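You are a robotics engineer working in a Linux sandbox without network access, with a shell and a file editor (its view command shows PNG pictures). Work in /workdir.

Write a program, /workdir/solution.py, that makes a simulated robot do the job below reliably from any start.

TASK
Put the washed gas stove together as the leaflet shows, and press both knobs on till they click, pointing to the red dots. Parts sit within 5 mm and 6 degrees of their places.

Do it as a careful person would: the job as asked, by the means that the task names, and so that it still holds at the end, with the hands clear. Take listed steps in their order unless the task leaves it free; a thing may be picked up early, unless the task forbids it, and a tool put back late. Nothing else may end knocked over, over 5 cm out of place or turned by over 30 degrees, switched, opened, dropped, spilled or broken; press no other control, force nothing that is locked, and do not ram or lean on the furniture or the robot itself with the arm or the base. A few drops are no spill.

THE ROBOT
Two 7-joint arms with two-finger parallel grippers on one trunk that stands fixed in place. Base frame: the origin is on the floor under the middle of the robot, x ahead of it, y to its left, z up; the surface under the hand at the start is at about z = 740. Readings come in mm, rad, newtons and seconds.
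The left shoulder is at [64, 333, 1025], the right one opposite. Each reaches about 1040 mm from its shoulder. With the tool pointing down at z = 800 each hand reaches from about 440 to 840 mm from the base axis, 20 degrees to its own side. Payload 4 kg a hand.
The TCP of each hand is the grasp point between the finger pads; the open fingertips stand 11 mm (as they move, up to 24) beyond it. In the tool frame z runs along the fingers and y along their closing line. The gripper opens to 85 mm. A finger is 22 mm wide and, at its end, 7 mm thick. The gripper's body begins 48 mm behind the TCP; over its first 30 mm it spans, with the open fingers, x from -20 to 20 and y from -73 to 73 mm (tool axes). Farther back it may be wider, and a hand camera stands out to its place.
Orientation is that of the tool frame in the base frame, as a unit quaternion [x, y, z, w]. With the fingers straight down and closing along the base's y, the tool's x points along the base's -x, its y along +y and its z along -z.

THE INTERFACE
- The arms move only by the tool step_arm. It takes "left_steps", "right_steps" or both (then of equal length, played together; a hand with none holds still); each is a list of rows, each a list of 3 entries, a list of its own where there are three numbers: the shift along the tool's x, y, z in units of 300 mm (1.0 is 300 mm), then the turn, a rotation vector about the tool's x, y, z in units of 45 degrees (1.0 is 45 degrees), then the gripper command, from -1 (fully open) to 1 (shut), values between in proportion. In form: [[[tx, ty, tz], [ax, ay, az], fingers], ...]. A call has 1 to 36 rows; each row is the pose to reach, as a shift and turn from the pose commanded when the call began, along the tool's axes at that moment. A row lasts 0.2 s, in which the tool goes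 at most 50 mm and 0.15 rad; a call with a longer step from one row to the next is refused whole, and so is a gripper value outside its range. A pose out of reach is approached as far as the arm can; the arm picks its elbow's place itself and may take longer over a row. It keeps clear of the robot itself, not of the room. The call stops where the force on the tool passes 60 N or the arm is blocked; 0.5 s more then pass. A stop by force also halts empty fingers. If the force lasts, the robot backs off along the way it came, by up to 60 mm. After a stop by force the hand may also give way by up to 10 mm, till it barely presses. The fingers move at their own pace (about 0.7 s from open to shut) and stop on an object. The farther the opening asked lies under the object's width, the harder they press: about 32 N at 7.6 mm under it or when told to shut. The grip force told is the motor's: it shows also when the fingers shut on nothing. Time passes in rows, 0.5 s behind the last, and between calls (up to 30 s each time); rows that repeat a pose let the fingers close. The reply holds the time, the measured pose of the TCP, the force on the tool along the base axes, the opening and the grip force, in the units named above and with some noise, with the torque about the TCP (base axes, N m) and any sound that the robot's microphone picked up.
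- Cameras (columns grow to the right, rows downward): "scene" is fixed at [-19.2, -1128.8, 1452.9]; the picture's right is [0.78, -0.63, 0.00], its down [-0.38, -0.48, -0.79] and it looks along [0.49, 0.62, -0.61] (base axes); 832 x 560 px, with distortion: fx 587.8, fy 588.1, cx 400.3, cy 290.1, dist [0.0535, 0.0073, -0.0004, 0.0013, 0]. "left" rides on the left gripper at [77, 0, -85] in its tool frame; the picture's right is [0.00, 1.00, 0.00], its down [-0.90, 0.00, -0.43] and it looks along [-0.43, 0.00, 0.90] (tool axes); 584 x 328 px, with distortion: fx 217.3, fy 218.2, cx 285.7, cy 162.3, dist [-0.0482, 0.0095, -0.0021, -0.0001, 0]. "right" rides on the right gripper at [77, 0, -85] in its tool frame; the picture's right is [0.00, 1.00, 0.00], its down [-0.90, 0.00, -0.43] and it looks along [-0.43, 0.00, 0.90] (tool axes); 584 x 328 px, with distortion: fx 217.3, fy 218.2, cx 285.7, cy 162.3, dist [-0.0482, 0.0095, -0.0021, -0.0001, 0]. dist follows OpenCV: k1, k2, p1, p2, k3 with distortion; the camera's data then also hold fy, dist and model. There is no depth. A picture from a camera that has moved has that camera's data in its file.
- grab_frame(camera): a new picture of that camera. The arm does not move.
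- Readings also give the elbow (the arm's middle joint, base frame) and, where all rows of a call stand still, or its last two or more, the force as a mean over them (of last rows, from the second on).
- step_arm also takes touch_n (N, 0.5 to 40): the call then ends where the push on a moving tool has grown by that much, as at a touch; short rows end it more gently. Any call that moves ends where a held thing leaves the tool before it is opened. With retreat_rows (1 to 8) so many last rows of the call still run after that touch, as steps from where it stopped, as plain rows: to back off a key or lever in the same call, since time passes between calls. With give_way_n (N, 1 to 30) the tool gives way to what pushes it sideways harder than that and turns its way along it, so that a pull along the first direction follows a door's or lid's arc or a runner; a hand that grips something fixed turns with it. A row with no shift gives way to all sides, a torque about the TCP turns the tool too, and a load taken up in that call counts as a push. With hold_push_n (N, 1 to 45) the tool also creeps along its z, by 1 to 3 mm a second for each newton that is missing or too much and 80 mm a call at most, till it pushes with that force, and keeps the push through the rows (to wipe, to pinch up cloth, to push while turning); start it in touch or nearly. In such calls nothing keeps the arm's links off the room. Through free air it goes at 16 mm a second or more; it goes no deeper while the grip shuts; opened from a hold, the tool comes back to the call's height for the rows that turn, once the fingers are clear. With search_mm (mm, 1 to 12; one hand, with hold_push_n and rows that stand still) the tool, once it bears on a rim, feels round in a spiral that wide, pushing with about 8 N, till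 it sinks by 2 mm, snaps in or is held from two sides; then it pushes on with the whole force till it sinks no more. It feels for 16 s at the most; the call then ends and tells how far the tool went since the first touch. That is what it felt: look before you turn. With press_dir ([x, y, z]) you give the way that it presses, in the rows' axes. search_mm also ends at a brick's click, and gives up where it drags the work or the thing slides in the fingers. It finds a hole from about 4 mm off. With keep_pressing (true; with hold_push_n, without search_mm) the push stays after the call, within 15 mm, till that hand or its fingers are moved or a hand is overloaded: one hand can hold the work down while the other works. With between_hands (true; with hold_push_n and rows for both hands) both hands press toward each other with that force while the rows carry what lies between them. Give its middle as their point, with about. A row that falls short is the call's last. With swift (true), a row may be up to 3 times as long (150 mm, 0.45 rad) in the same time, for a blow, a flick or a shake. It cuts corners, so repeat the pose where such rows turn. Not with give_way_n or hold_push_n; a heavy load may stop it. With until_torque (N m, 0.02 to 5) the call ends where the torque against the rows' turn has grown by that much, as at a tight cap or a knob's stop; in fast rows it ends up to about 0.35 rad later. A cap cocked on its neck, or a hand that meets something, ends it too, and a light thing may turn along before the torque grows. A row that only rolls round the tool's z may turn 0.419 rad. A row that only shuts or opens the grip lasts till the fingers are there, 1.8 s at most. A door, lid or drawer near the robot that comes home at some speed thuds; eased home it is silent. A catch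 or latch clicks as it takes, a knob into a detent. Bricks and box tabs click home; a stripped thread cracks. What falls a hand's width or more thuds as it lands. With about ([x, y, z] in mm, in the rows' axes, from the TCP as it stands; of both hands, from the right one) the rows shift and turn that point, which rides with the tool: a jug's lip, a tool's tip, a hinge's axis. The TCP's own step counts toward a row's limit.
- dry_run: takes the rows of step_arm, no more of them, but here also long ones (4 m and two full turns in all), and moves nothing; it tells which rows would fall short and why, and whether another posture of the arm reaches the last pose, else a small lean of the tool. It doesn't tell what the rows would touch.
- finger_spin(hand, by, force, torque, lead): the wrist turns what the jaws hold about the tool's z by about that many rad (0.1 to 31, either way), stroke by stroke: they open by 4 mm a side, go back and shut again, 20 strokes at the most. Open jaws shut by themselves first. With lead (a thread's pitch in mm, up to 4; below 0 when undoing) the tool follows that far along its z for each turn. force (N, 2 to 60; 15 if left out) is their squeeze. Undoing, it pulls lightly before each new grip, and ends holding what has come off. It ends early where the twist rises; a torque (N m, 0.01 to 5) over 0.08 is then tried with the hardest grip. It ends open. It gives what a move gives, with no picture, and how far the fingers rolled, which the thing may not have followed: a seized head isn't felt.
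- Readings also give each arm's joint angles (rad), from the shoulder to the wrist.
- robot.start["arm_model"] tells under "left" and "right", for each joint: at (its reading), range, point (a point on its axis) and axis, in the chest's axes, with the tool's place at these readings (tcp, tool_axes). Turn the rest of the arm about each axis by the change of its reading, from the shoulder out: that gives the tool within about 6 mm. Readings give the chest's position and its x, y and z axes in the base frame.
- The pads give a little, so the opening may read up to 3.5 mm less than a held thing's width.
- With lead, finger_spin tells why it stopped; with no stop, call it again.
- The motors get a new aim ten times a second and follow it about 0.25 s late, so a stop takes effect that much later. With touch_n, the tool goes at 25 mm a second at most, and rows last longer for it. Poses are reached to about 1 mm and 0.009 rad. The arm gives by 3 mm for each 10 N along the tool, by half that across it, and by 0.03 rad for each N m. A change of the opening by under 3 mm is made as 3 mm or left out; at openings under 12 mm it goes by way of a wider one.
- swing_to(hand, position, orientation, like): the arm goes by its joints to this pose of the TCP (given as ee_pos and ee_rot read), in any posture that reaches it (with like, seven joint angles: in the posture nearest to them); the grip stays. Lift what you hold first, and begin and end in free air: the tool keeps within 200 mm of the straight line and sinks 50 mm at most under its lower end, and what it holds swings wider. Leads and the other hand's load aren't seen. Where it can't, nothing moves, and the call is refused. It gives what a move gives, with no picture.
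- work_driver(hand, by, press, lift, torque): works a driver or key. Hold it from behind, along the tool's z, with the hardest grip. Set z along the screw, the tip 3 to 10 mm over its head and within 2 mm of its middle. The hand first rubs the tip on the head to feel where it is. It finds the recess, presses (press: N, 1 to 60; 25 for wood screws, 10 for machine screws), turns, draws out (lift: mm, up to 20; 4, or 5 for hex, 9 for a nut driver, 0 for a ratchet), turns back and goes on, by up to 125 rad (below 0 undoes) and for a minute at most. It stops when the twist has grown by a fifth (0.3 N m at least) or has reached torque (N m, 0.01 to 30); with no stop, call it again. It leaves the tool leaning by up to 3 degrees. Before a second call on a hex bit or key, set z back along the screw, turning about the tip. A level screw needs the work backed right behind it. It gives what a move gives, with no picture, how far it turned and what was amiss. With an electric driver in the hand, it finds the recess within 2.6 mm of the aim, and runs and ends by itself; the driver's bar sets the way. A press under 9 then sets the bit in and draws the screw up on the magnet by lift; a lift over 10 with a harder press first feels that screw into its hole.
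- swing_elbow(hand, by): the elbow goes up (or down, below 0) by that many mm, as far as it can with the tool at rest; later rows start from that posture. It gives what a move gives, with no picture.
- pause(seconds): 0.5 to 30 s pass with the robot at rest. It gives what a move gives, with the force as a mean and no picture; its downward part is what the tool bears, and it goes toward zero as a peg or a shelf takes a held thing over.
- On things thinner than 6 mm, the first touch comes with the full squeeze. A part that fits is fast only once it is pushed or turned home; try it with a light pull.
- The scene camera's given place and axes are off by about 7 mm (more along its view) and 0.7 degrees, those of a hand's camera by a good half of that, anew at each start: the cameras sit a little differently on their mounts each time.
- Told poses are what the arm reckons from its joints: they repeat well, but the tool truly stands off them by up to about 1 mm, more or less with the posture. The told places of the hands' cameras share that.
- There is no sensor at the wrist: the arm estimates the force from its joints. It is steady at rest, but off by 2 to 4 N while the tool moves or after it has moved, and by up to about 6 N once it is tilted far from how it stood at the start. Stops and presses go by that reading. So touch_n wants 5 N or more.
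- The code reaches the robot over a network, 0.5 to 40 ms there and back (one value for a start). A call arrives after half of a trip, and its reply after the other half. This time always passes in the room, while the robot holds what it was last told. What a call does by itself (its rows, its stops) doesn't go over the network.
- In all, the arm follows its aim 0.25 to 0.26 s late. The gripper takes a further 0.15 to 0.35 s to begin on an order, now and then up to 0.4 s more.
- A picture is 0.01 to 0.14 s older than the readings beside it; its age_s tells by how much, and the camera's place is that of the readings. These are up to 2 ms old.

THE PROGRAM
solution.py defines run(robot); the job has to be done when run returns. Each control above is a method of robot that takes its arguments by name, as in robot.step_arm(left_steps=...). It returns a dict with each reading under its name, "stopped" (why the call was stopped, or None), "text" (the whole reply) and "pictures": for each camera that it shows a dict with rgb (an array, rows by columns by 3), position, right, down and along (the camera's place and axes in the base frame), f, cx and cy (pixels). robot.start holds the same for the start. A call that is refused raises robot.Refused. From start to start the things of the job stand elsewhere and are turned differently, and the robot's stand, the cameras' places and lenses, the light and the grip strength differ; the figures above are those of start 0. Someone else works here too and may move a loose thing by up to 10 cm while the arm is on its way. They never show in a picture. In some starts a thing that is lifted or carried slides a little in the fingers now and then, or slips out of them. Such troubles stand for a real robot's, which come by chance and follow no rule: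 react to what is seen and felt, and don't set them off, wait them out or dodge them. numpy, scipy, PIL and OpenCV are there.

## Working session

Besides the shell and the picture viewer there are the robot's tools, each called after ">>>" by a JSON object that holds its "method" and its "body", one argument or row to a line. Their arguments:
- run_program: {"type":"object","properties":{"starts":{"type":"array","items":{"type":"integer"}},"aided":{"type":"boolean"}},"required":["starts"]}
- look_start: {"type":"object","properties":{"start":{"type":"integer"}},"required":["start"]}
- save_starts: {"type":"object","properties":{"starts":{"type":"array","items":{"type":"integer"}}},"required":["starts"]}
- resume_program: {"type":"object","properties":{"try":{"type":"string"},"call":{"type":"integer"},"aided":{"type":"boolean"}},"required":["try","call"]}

Start 0 reads:
t: 0.0
left_ee_pos: [373.6, -45.2, 1095.1]
left_ee_rot: [-0.001, 1.0, 0.0, 0.0]
left_force: [0.0, 0.0, 0.0]
left_torque: [0.0, 0.0, 0.0]
left_finger_gap: 85.3
left_grasp_force: 0.0
left_joint angles: [0.881, 0.428, 0.017, 1.152, -0.007, 1.562, 2.274]
left_elbow: [175.0, 199.0, 1407.8]
right_ee_pos: [419.1, -597.6, 1069.4]
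right_ee_rot: [0.0, 1.0, 0.0, 0.0]
right_force: [0.0, 0.0, 0.0]
right_torque: [0.0, 0.0, 0.0]
right_finger_gap: 85.3
right_grasp_force: 0.2
right_joint angles: [-0.311, 0.344, 0.487, 1.395, -0.159, 1.442, -2.347]
right_elbow: [196.2, -379.9, 1420.0]
chest position: [-0.1, -0.0, 1024.8]
chest axes: [[1.0, 0.0004, 0.0], [-0.0004, 1.0, 0.0], [0.0, 0.0, 1.0]]
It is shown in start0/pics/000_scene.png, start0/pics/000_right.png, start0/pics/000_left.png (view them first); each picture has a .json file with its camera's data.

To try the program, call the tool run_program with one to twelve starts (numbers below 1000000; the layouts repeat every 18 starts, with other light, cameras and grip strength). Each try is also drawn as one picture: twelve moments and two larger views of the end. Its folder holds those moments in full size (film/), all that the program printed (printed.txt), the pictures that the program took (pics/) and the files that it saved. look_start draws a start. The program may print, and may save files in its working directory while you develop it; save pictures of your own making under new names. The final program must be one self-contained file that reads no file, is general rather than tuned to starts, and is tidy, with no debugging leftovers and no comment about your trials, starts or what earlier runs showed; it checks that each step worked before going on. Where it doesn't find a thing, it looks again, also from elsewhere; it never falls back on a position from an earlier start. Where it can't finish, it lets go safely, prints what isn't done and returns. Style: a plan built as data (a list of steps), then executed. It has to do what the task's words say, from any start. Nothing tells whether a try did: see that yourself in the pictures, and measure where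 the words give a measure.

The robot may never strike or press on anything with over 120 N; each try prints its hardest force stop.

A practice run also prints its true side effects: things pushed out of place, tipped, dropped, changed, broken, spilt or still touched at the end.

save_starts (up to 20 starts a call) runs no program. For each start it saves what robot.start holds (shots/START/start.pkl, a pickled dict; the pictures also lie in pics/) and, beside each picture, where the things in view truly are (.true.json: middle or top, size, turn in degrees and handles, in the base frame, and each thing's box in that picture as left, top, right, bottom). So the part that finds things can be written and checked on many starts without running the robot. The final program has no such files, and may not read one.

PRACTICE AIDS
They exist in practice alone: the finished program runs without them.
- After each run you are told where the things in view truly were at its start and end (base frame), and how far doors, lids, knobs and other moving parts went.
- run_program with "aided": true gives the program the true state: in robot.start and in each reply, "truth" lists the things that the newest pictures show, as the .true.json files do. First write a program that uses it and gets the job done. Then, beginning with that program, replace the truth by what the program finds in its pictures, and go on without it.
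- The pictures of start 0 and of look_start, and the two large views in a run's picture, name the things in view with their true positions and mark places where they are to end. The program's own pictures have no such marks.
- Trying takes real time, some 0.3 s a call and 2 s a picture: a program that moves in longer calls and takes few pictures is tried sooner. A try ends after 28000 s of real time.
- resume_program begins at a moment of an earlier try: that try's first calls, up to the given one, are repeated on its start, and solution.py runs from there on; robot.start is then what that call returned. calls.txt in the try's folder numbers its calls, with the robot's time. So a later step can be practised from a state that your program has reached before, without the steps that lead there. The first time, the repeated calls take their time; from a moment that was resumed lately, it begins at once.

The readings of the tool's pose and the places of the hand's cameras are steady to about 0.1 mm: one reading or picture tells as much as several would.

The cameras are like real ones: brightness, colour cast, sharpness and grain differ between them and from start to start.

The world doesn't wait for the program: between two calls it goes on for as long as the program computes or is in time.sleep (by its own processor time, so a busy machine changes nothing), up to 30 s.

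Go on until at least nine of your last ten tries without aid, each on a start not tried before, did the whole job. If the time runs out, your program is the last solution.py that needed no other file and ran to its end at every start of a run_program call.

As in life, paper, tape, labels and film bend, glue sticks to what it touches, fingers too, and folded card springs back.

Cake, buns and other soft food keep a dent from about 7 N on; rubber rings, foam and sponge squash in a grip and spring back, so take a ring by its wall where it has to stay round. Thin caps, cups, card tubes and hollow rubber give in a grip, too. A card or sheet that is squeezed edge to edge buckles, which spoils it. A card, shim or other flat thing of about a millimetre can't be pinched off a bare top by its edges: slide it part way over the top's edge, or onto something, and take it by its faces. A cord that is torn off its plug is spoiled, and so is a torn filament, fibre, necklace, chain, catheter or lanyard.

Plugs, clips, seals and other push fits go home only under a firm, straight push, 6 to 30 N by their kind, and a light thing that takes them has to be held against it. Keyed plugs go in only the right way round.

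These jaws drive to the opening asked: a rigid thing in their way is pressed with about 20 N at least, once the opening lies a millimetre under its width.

```bash
cd /workdir; ls -laR . | head -60; for f in start0/pics/*.json; do echo $f; cat $f; echo; done; nproc; free -g
```

```text
.:
total 16
drwxr-xr-x  4 agent agent 4096 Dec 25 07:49 .
drwxr-xr-x 22 root  root  4096 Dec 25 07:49 ..
drwxr-xr-x  2 agent agent 4096 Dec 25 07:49 pics
drwxr-xr-x  3 agent agent 4096 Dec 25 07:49 start0

./pics:
total 8
drwxr-xr-x 2 agent agent 4096 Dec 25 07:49 .
drwxr-xr-x 4 agent agent 4096 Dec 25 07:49 ..

./start0:
total 12
drwxr-xr-x 3 agent agent 4096 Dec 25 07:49 .
drwxr-xr-x 4 agent agent 4096 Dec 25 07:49 ..
drwxr-xr-x 2 agent agent 4096 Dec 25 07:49 pics

./start0/pics:
total 1160
drwxr-xr-x 2 agent agent   4096 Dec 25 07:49 .
drwxr-xr-x 3 agent agent   4096 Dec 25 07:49 ..
-rw-r--r-- 1 agent agent    273 Jan  1  1970 000_left.json
-rw-r--r-- 1 agent agent 253441 Jan  1  1970 000_left.png
-rw-r--r-- 1 agent agent    274 Jan  1  1970 000_right.json
-rw-r--r-- 1 agent agent 302547 Jan  1  1970 000_right.png
-rw-r--r-- 1 agent agent    276 Jan  1  1970 000_scene.json
-rw-r--r-- 1 agent agent 606796 Jan  1  1970 000_scene.png
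start0/pics/000_left.json
{"position": [296.2, -45.5, 1180.5], "right": [-0.0015, 1.0, -0.0002], "down": [0.9026, 0.0014, 0.4305], "along": [0.4305, 0.0005, -0.9026], "f": 217.3, "cx": 285.7, "cy": 162.3, "fy": 218.2, "dist": [-0.0482, 0.0095, -0.0021, -0.0001, 0], "model": "radial", "age_s": 0.03}
start0/pics/000_right.json
{"position": [343.2, -597.9, 1152.9], "right": [-0.001, 1.0, -0.001], "down": [0.9027, 0.0012, 0.4301], "along": [0.4301, -0.0005, -0.9028], "f": 217.3, "cx": 285.7, "cy": 162.3, "fy": 218.2, "dist": [-0.0482, 0.0095, -0.0021, -0.0001, 0], "model": "radial", "age_s": 0.041}
start0/pics/000_scene.json
{"position": [-19.2, -1128.8, 1452.9], "right": [0.7799, -0.6259, 0.0], "down": [-0.3842, -0.4788, -0.7894], "along": [0.4941, 0.6157, -0.6139], "f": 587.8, "cx": 400.3, "cy": 290.1, "fy": 588.1, "dist": [0.0535, 0.0073, -0.0004, 0.0013, 0], "model": "radial", "age_s": 0.097}
2
               total        used        free      shared  buff/cache   available
Mem:               3           0           3           0           0           3
Swap:              0           0           0
```

View /workdir/start0/pics/000_scene.png

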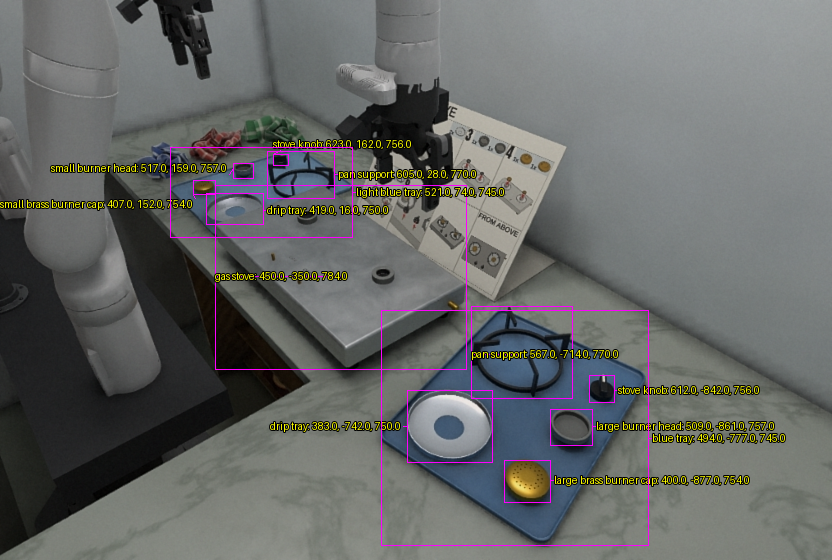

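View /workdir/start0/pics/000_right.png

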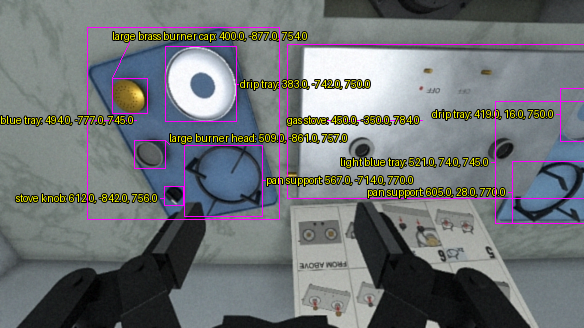

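View /workdir/start0/pics/000_left.png

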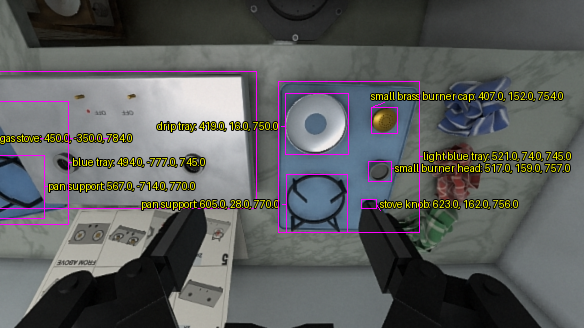

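>>> {"method": "save_starts", "body": {
  "starts": [0,1,2,3,4,5,6,7,8,9,10,11,12,13,14,15,16,17]
}}

```text
shots/0: start.pkl, pics/000_scene.true.json, pics/000_right.true.json, pics/000_left.true.json
shots/1: start.pkl, pics/000_scene.true.json, pics/000_right.true.json, pics/000_left.true.json
shots/2: start.pkl, pics/000_scene.true.json, pics/000_right.true.json, pics/000_left.true.json
shots/3: start.pkl, pics/000_scene.true.json, pics/000_right.true.json, pics/000_left.true.json
shots/4: start.pkl, pics/000_scene.true.json, pics/000_right.true.json, pics/000_left.true.json
shots/5: start.pkl, pics/000_scene.true.json, pics/000_right.true.json, pics/000_left.true.json
shots/6: start.pkl, pics/000_scene.true.json, pics/000_right.true.json, pics/000_left.true.json
shots/7: start.pkl, pics/000_scene.true.json, pics/000_right.true.json, pics/000_left.true.json
shots/8: start.pkl, pics/000_scene.true.json, pics/000_right.true.json, pics/000_left.true.json
shots/9: start.pkl, pics/000_scene.true.json, pics/000_right.true.json, pics/000_left.true.json
shots/10: start.pkl, pics/000_scene.true.json, pics/000_right.true.json, pics/000_left.true.json
shots/11: start.pkl, pics/000_scene.true.json, pics/000_right.true.json, pics/000_left.true.json
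shots/12: start.pkl, pics/000_scene.true.json, pics/000_right.true.json, pics/000_left.true.json
shots/13: start.pkl, pics/000_scene.true.json, pics/000_right.true.json, pics/000_left.true.json
shots/14: start.pkl, pics/000_scene.true.json, pics/000_right.true.json, pics/000_left.true.json
shots/15: start.pkl, pics/000_scene.true.json, pics/000_right.true.json, pics/000_left.true.json
shots/16: start.pkl, pics/000_scene.true.json, pics/000_right.true.json, pics/000_left.true.json
shots/17: start.pkl, pics/000_scene.true.json, pics/000_right.true.json, pics/000_left.true.json
```

```bash
cd /workdir; ls -R shots/0; for f in shots/0/pics/*.true.json; do echo $f; cat $f; echo; done; python3 -c "
import pickle
d=pickle.load(open('shots/0/start.pkl','rb'))
for k,v in d.items():
    if k=='pictures':
        for c,p in v.items(): print(c,{a:(b if a!='rgb' else b.shape) for a,b in p.items()})
    else: print(k,v)
"; python3 -V; pip list 2>/dev/null
```

```text
shots/0:
pics
start.pkl

shots/0/pics:
000_left.json
000_left.png
000_left.true.json
000_right.json
000_right.png
000_right.true.json
000_scene.json
000_scene.png
000_scene.true.json
shots/0/pics/000_left.true.json
{"time_s": 0.0, "things": [{"name": "gas stove", "centre": [450.0, -350.0, 784.0], "size": [479.0, 260.0, 89.0], "yaw": -90.0, "tilt": 0, "foot_top_z": [740.0, 829.0], "box": [-15, 71, 256, 208]}, {"name": "drip tray", "centre": [383.0, -742.0, 750.0], "size": [124.0, 124.0, 13.0], "yaw": -32.0, "tilt": 0, "foot_top_z": [744.0, 757.0]}, {"name": "large burner head", "centre": [509.0, -861.0, 757.0], "size": [57.0, 57.0, 26.0], "yaw": -32.0, "tilt": 0, "foot_top_z": [744.0, 770.0]}, {"name": "large brass burner cap", "centre": [400.0, -877.0, 754.0], "size": [59.0, 59.0, 20.0], "yaw": -32.0, "tilt": 0, "foot_top_z":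 [744.0, 763.0]}, {"name": "pan support", "centre": [567.0, -714.0, 770.0], "size": [160.0, 160.0, 52.0], "yaw": -32.0, "tilt": 0, "foot_top_z": [744.0, 796.0], "box": [-15, 155, 44, 218]}, {"name": "drip tray", "centre": [419.0, 16.0, 750.0], "size": [124.0, 124.0, 13.0], "yaw": -46.0, "tilt": 0, "foot_top_z": [744.0, 757.0], "box": [285, 93, 348, 154]}, {"name": "small burner head", "centre": [517.0, 159.0, 757.0], "size": [46.0, 46.0, 26.0], "yaw": -46.0, "tilt": 0, "foot_top_z": [744.0, 770.0], "box": [368, 161, 391, 181]}, {"name": "small brass burner cap", "centre": [407.0, 152.0, 754.0], "size": [48.0, 48.0, 20.0], "yaw": -46.0, "tilt": 0, "foot_top_z": [744.0, 763.0], "box": [371, 107, 397, 133]}, {"name": "pan support", "centre": [605.0, 28.0, 770.0], "size": [160.0, 160.0, 52.0], "yaw": -46.0, "tilt": 0, "foot_top_z": [744.0, 796.0], "box": [286, 174, 347, 232]}, {"name": "stove knob", "centre": [612.0, -842.0, 756.0], "size": [36.0, 36.0, 24.0], "yaw": -52.0, "tilt": 0, "foot_top_z": [744.0, 768.0]}, {"name": "stove knob", "centre": [623.0, 162.0, 756.0], "size": [36.0, 36.0, 24.0], "yaw": -116.0, "tilt": 0, "foot_top_z": [744.0, 768.0], "box": [361, 199, 376, 208]}, {"name": "blue tray", "centre": [494.0, -777.0, 745.0], "size": [270.0, 360.0, 11.0], "yaw": -77.0, "tilt": 0, "foot_top_z": [740.0, 751.0], "box": [-15, 101, 68, 224]}, {"name": "light blue tray", "centre": [521.0, 74.0, 745.0], "size": [270.0, 360.0, 11.0], "yaw": -91.0, "tilt": 0, "foot_top_z": [740.0, 751.0], "box": [278, 81, 419, 232]}]}
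shots/0/pics/000_right.true.json
{"time_s": 0.0, "things": [{"name": "gas stove", "centre": [450.0, -350.0, 784.0], "size": [479.0, 260.0, 89.0], "yaw": -90.0, "tilt": 0, "foot_top_z": [740.0, 829.0], "box": [287, 44, 587, 198]}, {"name": "drip tray", "centre": [383.0, -742.0, 750.0], "size": [124.0, 124.0, 13.0], "yaw": -32.0, "tilt": 0, "foot_top_z": [744.0, 757.0], "box": [165, 46, 236, 121]}, {"name": "large burner head", "centre": [509.0, -861.0, 757.0], "size": [57.0, 57.0, 26.0], "yaw": -32.0, "tilt": 0, "foot_top_z": [744.0, 770.0], "box": [134, 140, 165, 168]}, {"name": "large brass burner cap", "centre": [400.0, -877.0, 754.0], "size": [59.0, 59.0, 20.0], "yaw": -32.0, "tilt": 0, "foot_top_z": [744.0, 763.0], "box": [112, 78, 147, 113]}, {"name": "pan support", "centre": [567.0, -714.0, 770.0], "size": [160.0, 160.0, 52.0], "yaw": -32.0, "tilt": 0, "foot_top_z": [744.0, 796.0], "box": [184, 145, 262, 216]}, {"name": "drip tray", "centre": [419.0, 16.0, 750.0], "size": [124.0, 124.0, 13.0], "yaw": -46.0, "tilt": 0, "foot_top_z": [744.0, 757.0], "box": [560, 88, 587, 141]}, {"name": "small burner head", "centre": [517.0, 159.0, 757.0], "size": [46.0, 46.0, 26.0], "yaw": -46.0, "tilt": 0, "foot_top_z": [744.0, 770.0]}, {"name": "small brass burner cap", "centre": [407.0, 152.0, 754.0], "size": [48.0, 48.0, 20.0], "yaw": -46.0, "tilt": 0, "foot_top_z": [744.0, 763.0]}, {"name": "pan support", "centre": [605.0, 28.0, 770.0], "size": [160.0, 160.0, 52.0], "yaw": -46.0, "tilt": 0, "foot_top_z": [744.0, 796.0], "box": [512, 161, 586, 223]}, {"name": "stove knob", "centre": [612.0, -842.0, 756.0], "size": [36.0, 36.0, 24.0], "yaw": -52.0, "tilt": 0, "foot_top_z": [744.0, 768.0], "box": [164, 186, 183, 205]}, {"name": "stove knob", "centre": [623.0, 162.0, 756.0], "size":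 [36.0, 36.0, 24.0], "yaw": -116.0, "tilt": 0, "foot_top_z": [744.0, 768.0]}, {"name": "blue tray", "centre": [494.0, -777.0, 745.0], "size": [270.0, 360.0, 11.0], "yaw": -77.0, "tilt": 0, "foot_top_z": [740.0, 751.0], "box": [87, 27, 279, 219]}, {"name": "light blue tray", "centre": [521.0, 74.0, 745.0], "size": [270.0, 360.0, 11.0], "yaw": -91.0, "tilt": 0, "foot_top_z": [740.0, 751.0], "box": [495, 101, 586, 223]}]}
shots/0/pics/000_scene.true.json
{"time_s": 0.0, "things": [{"name": "gas stove", "centre": [450.0, -350.0, 784.0], "size": [479.0, 260.0, 89.0], "yaw": -90.0, "tilt": 0, "foot_top_z": [740.0, 829.0], "box": [215, 185, 466, 369]}, {"name": "drip tray", "centre": [383.0, -742.0, 750.0], "size": [124.0, 124.0, 13.0], "yaw": -32.0, "tilt": 0, "foot_top_z": [744.0, 757.0], "box": [407, 390, 492, 462]}, {"name": "large burner head", "centre": [509.0, -861.0, 757.0], "size": [57.0, 57.0, 26.0], "yaw": -32.0, "tilt": 0, "foot_top_z": [744.0, 770.0], "box": [550, 409, 592, 445]}, {"name": "large brass burner cap", "centre": [400.0, -877.0, 754.0], "size": [59.0, 59.0, 20.0], "yaw": -32.0, "tilt": 0, "foot_top_z": [744.0, 763.0], "box": [504, 460, 550, 502]}, {"name": "pan support", "centre": [567.0, -714.0, 770.0], "size": [160.0, 160.0, 52.0], "yaw": -32.0, "tilt": 0, "foot_top_z": [744.0, 796.0], "box": [471, 306, 572, 398]}, {"name": "drip tray", "centre": [419.0, 16.0, 750.0], "size": [124.0, 124.0, 13.0], "yaw": -46.0, "tilt": 0, "foot_top_z": [744.0, 757.0], "box": [206, 193, 263, 224]}, {"name": "small burner head", "centre": [517.0, 159.0, 757.0], "size": [46.0, 46.0, 26.0], "yaw": -46.0, "tilt": 0, "foot_top_z": [744.0, 770.0], "box": [233, 163, 253, 178]}, {"name": "small brass burner cap", "centre": [407.0, 152.0, 754.0], "size": [48.0, 48.0, 20.0], "yaw":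 -46.0, "tilt": 0, "foot_top_z": [744.0, 763.0], "box": [193, 180, 215, 194]}, {"name": "pan support", "centre": [605.0, 28.0, 770.0], "size": [160.0, 160.0, 52.0], "yaw": -46.0, "tilt": 0, "foot_top_z": [744.0, 796.0], "box": [267, 151, 334, 198]}, {"name": "stove knob", "centre": [612.0, -842.0, 756.0], "size": [36.0, 36.0, 24.0], "yaw": -52.0, "tilt": 0, "foot_top_z": [744.0, 768.0], "box": [589, 375, 614, 402]}, {"name": "stove knob", "centre": [623.0, 162.0, 756.0], "size": [36.0, 36.0, 24.0], "yaw": -116.0, "tilt": 0, "foot_top_z": [744.0, 768.0], "box": [273, 154, 288, 165]}, {"name": "blue tray", "centre": [494.0, -777.0, 745.0], "size": [270.0, 360.0, 11.0], "yaw": -77.0, "tilt": 0, "foot_top_z": [740.0, 751.0], "box": [381, 310, 648, 545]}, {"name": "light blue tray", "centre": [521.0, 74.0, 745.0], "size": [270.0, 360.0, 11.0], "yaw": -91.0, "tilt": 0, "foot_top_z": [740.0, 751.0], "box": [170, 147, 352, 237]}]}
stopped None
text t: 0.0
left_ee_pos: [373.6, -45.2, 1095.1]
left_ee_rot: [-0.001, 1.0, 0.0, 0.0]
left_force: [0.0, 0.0, 0.0]
left_torque: [0.0, 0.0, 0.0]
left_finger_gap: 85.3
left_grasp_force: 0.0
left_joint angles: [0.881, 0.428, 0.017, 1.152, -0.007, 1.562, 2.274]
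left_elbow: [175.0, 199.0, 1407.8]
right_ee_pos: [419.1, -597.6, 1069.4]
right_ee_rot: [0.0, 1.0, 0.0, 0.0]
right_force: [0.0, 0.0, 0.0]
right_torque: [0.0, 0.0, 0.0]
right_finger_gap: 85.3
right_grasp_force: 0.2
right_joint angles: [-0.311, 0.344, 0.487, 1.395, -0.159, 1.442, -2.347]
right_elbow: [196.2, -379.9, 1420.0]
chest position: [-0.1, -0.0, 1024.8]
chest axes: [[1.0, 0.0004, 0.0], [-0.0004, 1.0, 0.0], [0.0, 0.0, 1.0]]
t 0.0
left_ee_pos [373.6, -45.2, 1095.1]
left_ee_rot [-0.001, 1.0, 0.0, 0.0]
left_force [0.0, 0.0, 0.0]
left_torque [0.0, 0.0, 0.0]
left_finger_gap 85.3
left_grasp_force 0.0
left_joint angles [0.881, 0.428, 0.017, 1.152, -0.007, 1.562, 2.274]
left_elbow [175.0, 199.0, 1407.8]
right_ee_pos [419.1, -597.6, 1069.4]
right_ee_rot [0.0, 1.0, 0.0, 0.0]
right_force [0.0, 0.0, 0.0]
right_torque [0.0, 0.0, 0.0]
right_finger_gap 85.3
right_grasp_force 0.2
right_joint angles [-0.311, 0.344, 0.487, 1.395, -0.159, 1.442, -2.347]
right_elbow [196.2, -379.9, 1420.0]
chest position [-0.1, -0.0, 1024.8]
chest axes [[1.0, 0.0004, 0.0], [-0.0004, 1.0, 0.0], [0.0, 0.0, 1.0]]
scene {'position': array([  -19.2, -1128.8,  1452.9]), 'right': array([ 0.7799, -0.6259,  0.    ]), 'down': array([-0.3842, -0.4788, -0.7894]), 'along': array([ 0.4941,  0.6157, -0.6139]), 'f': 587.8, 'cx': 400.3, 'cy': 290.1, 'fy': 588.1, 'dist': array([ 0.0535,  0.0073, -0.0004,  0.0013,  0.    ]), 'model': 'radial', 'age_s': 0.097, 'rgb': (560, 832, 3)}
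right {'position': array([ 343.2, -597.9, 1152.9]), 'right': array([-0.001,  1.   , -0.001]), 'down': array([0.9027, 0.0012, 0.4301]), 'along': array([ 4.301e-01, -5.000e-04, -9.028e-01]), 'f': 217.3, 'cx': 285.7, 'cy': 162.3, 'fy': 218.2, 'dist': array([-0.0482,  0.0095, -0.0021, -0.0001,  0.    ]), 'model': 'radial', 'age_s': 0.041, 'rgb': (328, 584, 3)}
left {'position': array([ 296.2,  -45.5, 1180.5]), 'right': array([-1.5e-03,  1.0e+00, -2.0e-04]), 'down': array([0.9026, 0.0014, 0.4305]), 'along': array([ 4.305e-01,  5.000e-04, -9.026e-01]), 'f': 217.3, 'cx': 285.7, 'cy': 162.3, 'fy': 218.2, 'dist': array([-0.0482,  0.0095, -0.0021, -0.0001,  0.    ]), 'model': 'radial', 'age_s': 0.03, 'rgb': (328, 584, 3)}
arm_model {'left': {'at': [0.88191, 0.42743, 0.01693, 1.15279, -0.00698, 1.56155, 2.27469], 'range': [[-3.05433, 3.05433], [-2.19911, 2.19911], [-3.05433, 3.05433], [0.03491, 2.53073], [-3.05433, 3.05433], [-2.04204, 2.04204], [-3.05433, 3.05433]], 'point': [[60.0, 330.0, -128.4], [64.2, 333.4, 0.0], [124.5, 270.2, 191.5], [175.1, 198.7, 382.9], [305.2, 35.8, 380.9], [373.7, -45.1, 379.9], [373.5, -45.2, 212.4]], 'axis': [[0.0, 0.0, -1.0], [0.7719, 0.6357, 0.0], [0.2635, -0.32, 0.9101], [0.762, 0.6475, 0.007], [0.6476, -0.762, -0.0093], [0.762, 0.6476, 0.0], [-0.0001, 0.0001, -1.0]], 'slides': [False, False, False, False, False, False, False], 'tcp': [373.5, -45.1, 70.4], 'tool_axes': [[-1.0, -0.0006, 0.0001], [-0.0006, 1.0, 0.0001], [-0.0001, 0.0001, -1.0]]}, 'right': {'at': [-0.31084, 0.34383, 0.4866, 1.39417, -0.15882, 1.44234, -2.34799], 'range': [[-3.05433, 3.05433], [-2.19911, 2.19911], [-3.05433, 3.05433], [0.03491, 2.53073], [-3.05433, 3.05433], [-2.04204, 2.04204], [-3.05433, 3.05433]], 'point': [[60.0, -330.0, -128.4], [58.4, -335.1, 0.0], [123.9, -362.9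, 198.1], [195.8, -380.1, 395.1], [345.2, -522.9, 367.5], [419.0, -597.7, 354.0], [419.1, -597.7, 186.5]], 'axis': [[0.0, 0.0, 1.0], [0.3058, 0.9521, 0.0], [-0.3209, 0.1031, -0.9415], [0.6895, 0.7069, -0.1576], [-0.6956, 0.707, 0.1278], [0.7127, 0.7014, -0.0008], [0.0003, 0.0008, 1.0]], 'slides': [False, False, False, False, False, False, False], 'tcp': [419.1, -597.8, 44.5], 'tool_axes': [[-1.0, -0.0002, 0.0003], [-0.0002, 1.0, -0.0008], [-0.0003, -0.0008, -1.0]]}}
Python 3.13.15
```

```bash
cd /workdir; python3 -c "
import json,pickle
for s in range(18):
    d=pickle.load(open(f'shots/{s}/start.pkl','rb'))
    t=json.load(open(f'shots/{s}/pics/000_scene.true.json'))['things']
    print('---',s,d['left_ee_pos'],d['right_ee_pos'],d['chest position'],d['chest axes'][0],d['scene']['position'],d['scene']['along'],d['left']['f'],d['left']['rgb'].shape)
    for x in t: print('   ',x['name'],x['centre'],x['size'],x['yaw'],x['tilt'],x['foot_top_z'], [k for k in x if k not in ('name','centre','size','yaw','tilt','foot_top_z','box')])
"
python3 -c "
from PIL import Image
for k in range(2):
    W=Image.new('RGB',(832*3*2//3,560*3*2//3))
    for i in range(9):
        im=Image.open(f'shots/{k*9+i}/pics/000_scene.png').resize((554,373))
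        W.paste(im,((i%3)*554,(i//3)*373))
    W.save(f'pics/m{k}.png')
"; python3 -c "import cv2,scipy,numpy;print(cv2.__version__,scipy.__version__,numpy.__version__)"
```

```text
4.12.0 1.16.1 2.3.5Traceback (most recent call last):
  File "<string>", line 6, in <module>
    print('---',s,d['left_ee_pos'],d['right_ee_pos'],d['chest position'],d['chest axes'][0],d['scene']['position'],d['scene']['along'],d['left']['f'],d['left']['rgb'].shape)
                                                                                            ~^^^^^^^^^
KeyError: 'scene'
```

View /workdir/pics/m0.png

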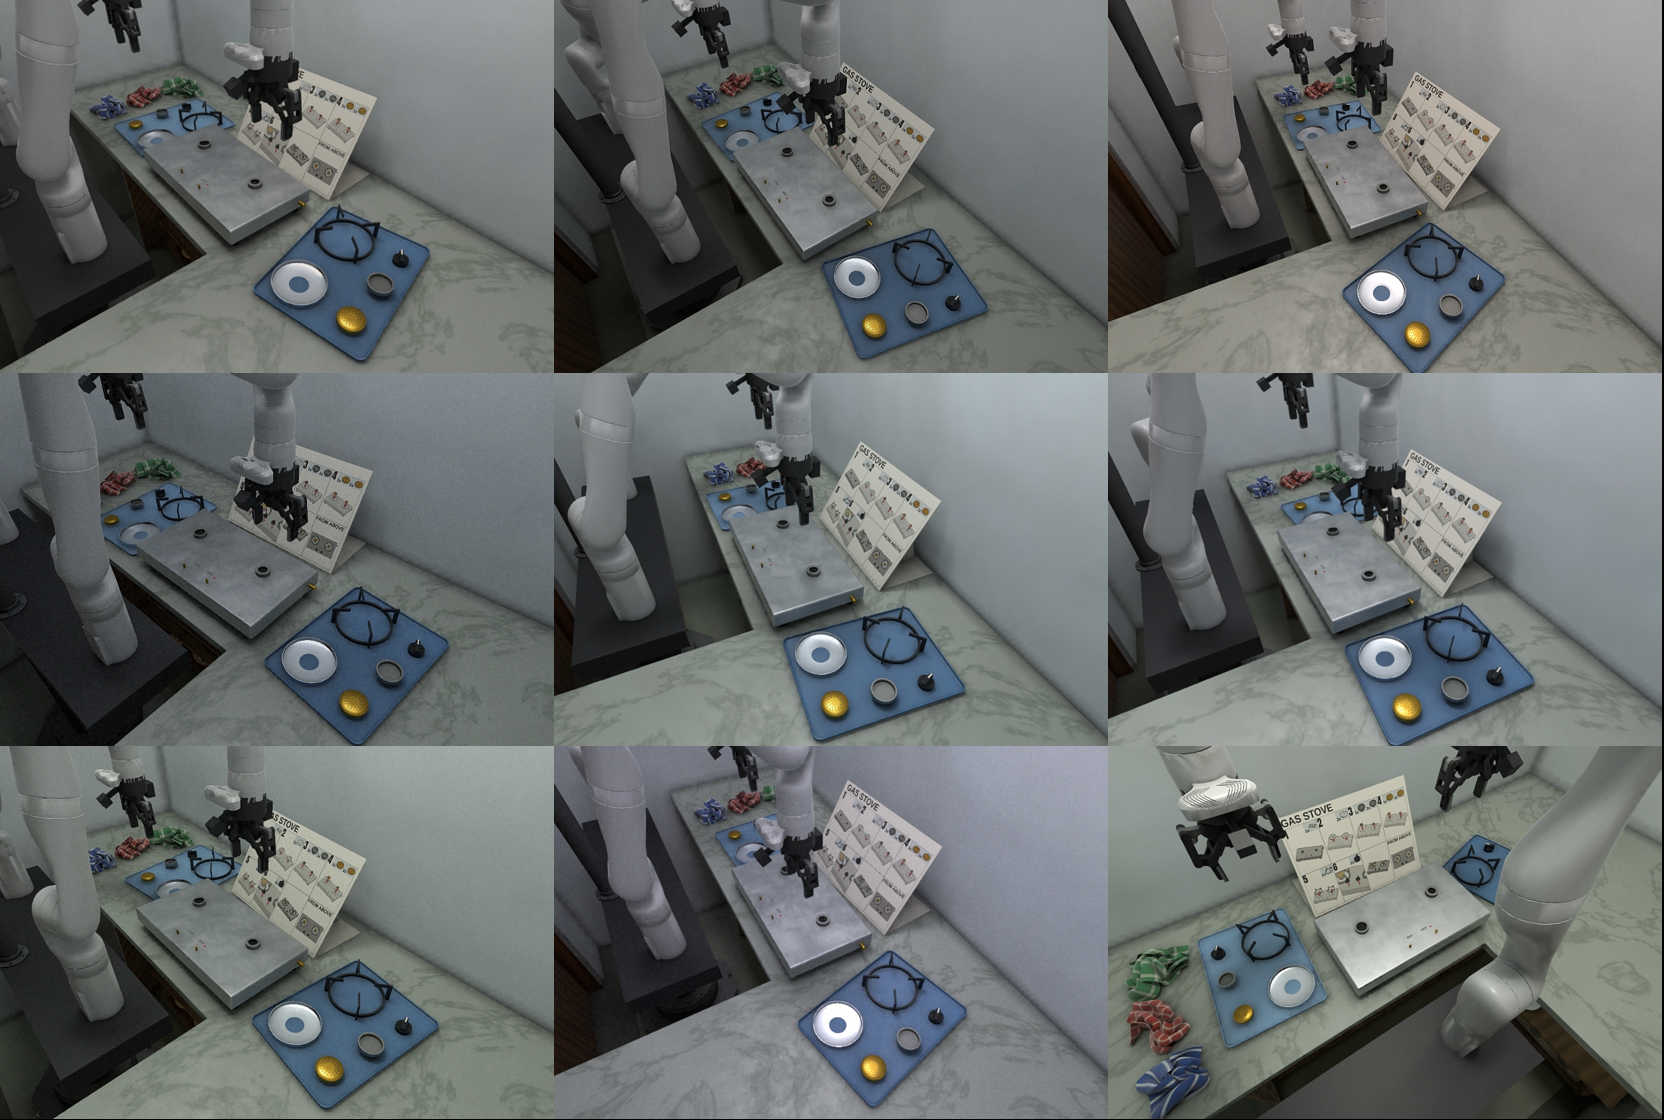

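View /workdir/pics/m1.png

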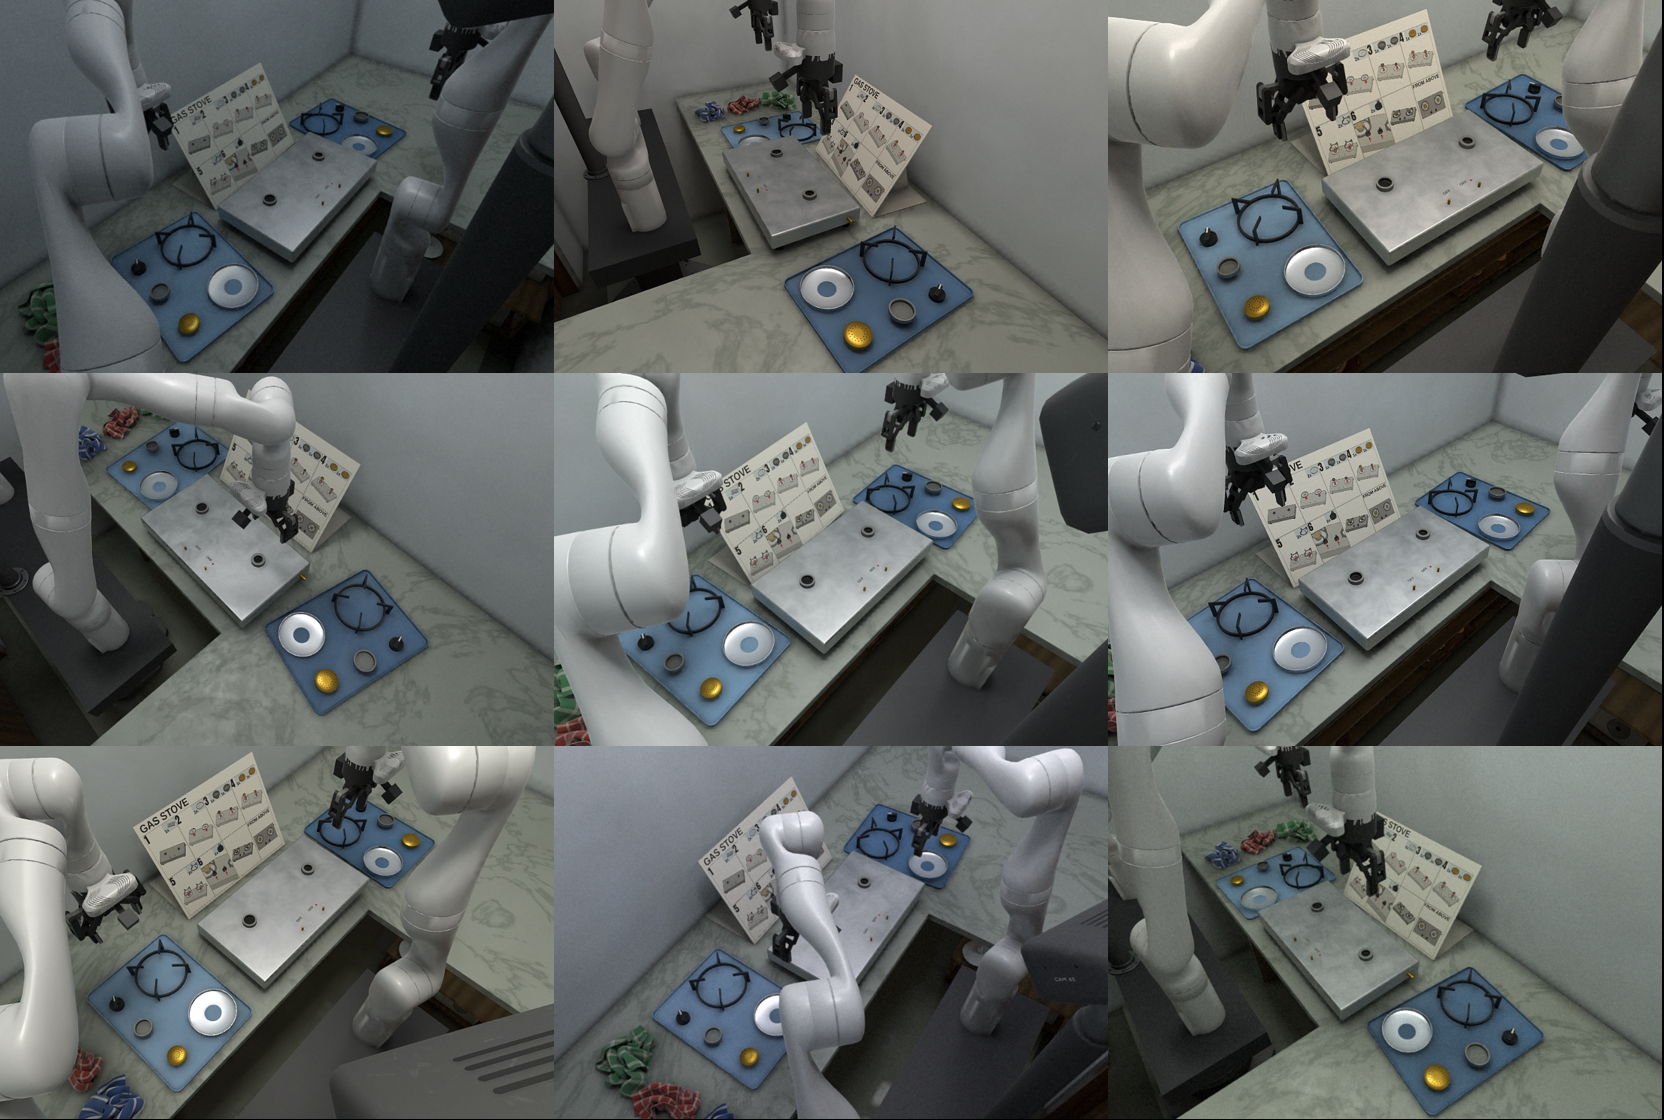

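```bash
cd /workdir; python3 -c "
import json,pickle
for s in range(18):
    d=pickle.load(open(f'shots/{s}/start.pkl','rb'))
    t=json.load(open(f'shots/{s}/pics/000_scene.true.json'))['things']
    P=d['pictures']
    print('---',s,d['left_ee_pos'],d['right_ee_pos'],d['left_ee_rot'],d['right_ee_rot'],d['chest position'],P['left']['f'],P['right']['f'],P['left']['rgb'].shape,P['left']['model'],P['left']['dist'])
    print('   ',' | '.join(x['name'].replace('burner ','').replace('brass ','')+' %d %d %d y%d'%(*x['centre'],x['yaw']) for x in t))
    if s<3: print([x['size'] for x in t])
"

```

```text
--- 0 [373.6, -45.2, 1095.1] [419.1, -597.6, 1069.4] [-0.001, 1.0, 0.0, 0.0] [0.0, 1.0, 0.0, 0.0] [-0.1, -0.0, 1024.8] 217.3 217.3 (328, 584, 3) radial [-0.0482  0.0095 -0.0021 -0.0001  0.    ]
    gas stove 450 -350 784 y-90 | drip tray 383 -742 750 y-32 | large head 509 -861 757 y-32 | large cap 400 -877 754 y-32 | pan support 567 -714 770 y-32 | drip tray 419 16 750 y-46 | small head 517 159 757 y-46 | small cap 407 152 754 y-46 | pan support 605 28 770 y-46 | stove knob 612 -842 756 y-52 | stove knob 623 162 756 y-116 | blue tray 494 -777 745 y-77 | light blue tray 521 74 745 y-91
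[[479.0, 260.0, 89.0], [124.0, 124.0, 13.0], [57.0, 57.0, 26.0], [59.0, 59.0, 20.0], [160.0, 160.0, 52.0], [124.0, 124.0, 13.0], [46.0, 46.0, 26.0], [48.0, 48.0, 20.0], [160.0, 160.0, 52.0], [36.0, 36.0, 24.0], [36.0, 36.0, 24.0], [270.0, 360.0, 11.0], [270.0, 360.0, 11.0]]
--- 1 [374.7, -32.4, 1102.1] [430.9, -493.0, 1126.7] [0.0, 1.0, 0.0, 0.0] [0.0, 1.0, 0.0, 0.0] [0.1, 0.1, 1024.9] 217.3 217.3 (328, 584, 3) radial [-0.0482  0.0095 -0.0021 -0.0001  0.    ]
    gas stove 450 -351 784 y-90 | drip tray 420 -683 750 y-58 | large head 480 -846 757 y-58 | large cap 375 -811 754 y-58 | pan support 597 -739 770 y-58 | drip tray 396 -7 750 y-41 | small head 482 144 757 y-41 | small cap 373 127 754 y-41 | pan support 580 19 770 y-41 | stove knob 581 -874 756 y-78 | stove knob 587 155 756 y-111 | light blue tray 493 59 745 y-86 | leaflet 710 -332 873 y-89
[[479.0, 260.0, 89.0], [124.0, 124.0, 13.0], [57.0, 57.0, 26.0], [59.0, 59.0, 20.0], [160.0, 160.0, 52.0], [124.0, 124.0, 13.0], [46.0, 46.0, 26.0], [48.0, 48.0, 20.0], [160.0, 160.0, 52.0], [36.0, 36.0, 24.0], [36.0, 36.0, 24.0], [270.0, 360.0, 11.0], [420.0, 193.0, 265.0]]
--- 2 [377.0, -4.5, 1002.4] [421.2, -469.8, 1132.2] [0.0, 1.0, 0.001, 0.001] [0.001, 1.0, 0.0, 0.0] [-0.1, -0.0, 1024.9] 217.3 217.3 (328, 584, 3) radial [-0.0482  0.0095 -0.0021 -0.0001  0.    ]Traceback (most recent call last):
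  File "<string>", line 8, in <module>
    print('   ',' | '.join(x['name'].replace('burner ','').replace('brass ','')+' %d %d %d y%d'%(*x['centre'],x['yaw']) for x in t))
                ~~~~~~~~~~^^^^^^^^^^^^^^^^^^^^^^^^^^^^^^^^^^^^^^^^^^^^^^^^^^^^^^^^^^^^^^^^^^^^^^^^^^^^^^^^^^^^^^^^^^^^^^^^^^^^^^^^^
  File "<string>", line 8, in <genexpr>
    print('   ',' | '.join(x['name'].replace('burner ','').replace('brass ','')+' %d %d %d y%d'%(*x['centre'],x['yaw']) for x in t))
                                                                                                              ~^^^^^^^
KeyError: 'yaw'
```

>>> {"method": "look_start", "body": {
  "start": 8
}}

```text
t: 0.0
left_ee_pos: [454.8, -66.6, 1130.7]
left_ee_rot: [0.001, 1.0, 0.001, -0.001]
left_force: [0.0, 0.0, 0.0]
left_torque: [0.0, 0.0, 0.0]
left_finger_gap: 85.1
left_grasp_force: 0.0
left_joint angles: [0.84, 0.653, 0.157, 0.658, -0.099, 1.838, 2.403]
left_elbow: [235.2, 142.9, 1357.9]
right_ee_pos: [410.0, -521.7, 1125.8]
right_ee_rot: [0.0, 1.0, 0.0, 0.0]
right_force: [0.0, 0.0, 0.0]
right_torque: [0.0, 0.0, 0.0]
right_finger_gap: 85.1
right_grasp_force: 0.1
right_joint angles: [0.016, 0.222, 0.682, 1.393, -0.14, 1.576, -2.487]
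right_elbow: [157.0, -335.0, 1433.9]
chest position: [0.1, -0.1, 1024.8]
chest axes: [[1.0, 0.0, 0.0], [0.0, 1.0, 0.0], [0.0, 0.0, 1.0]]
head pan, tilt: [-0.574, 0.991]
pictures: runs/002_start8/pics/000_scene.png, runs/002_start8/pics/000_right.png, runs/002_start8/pics/000_left.png
```

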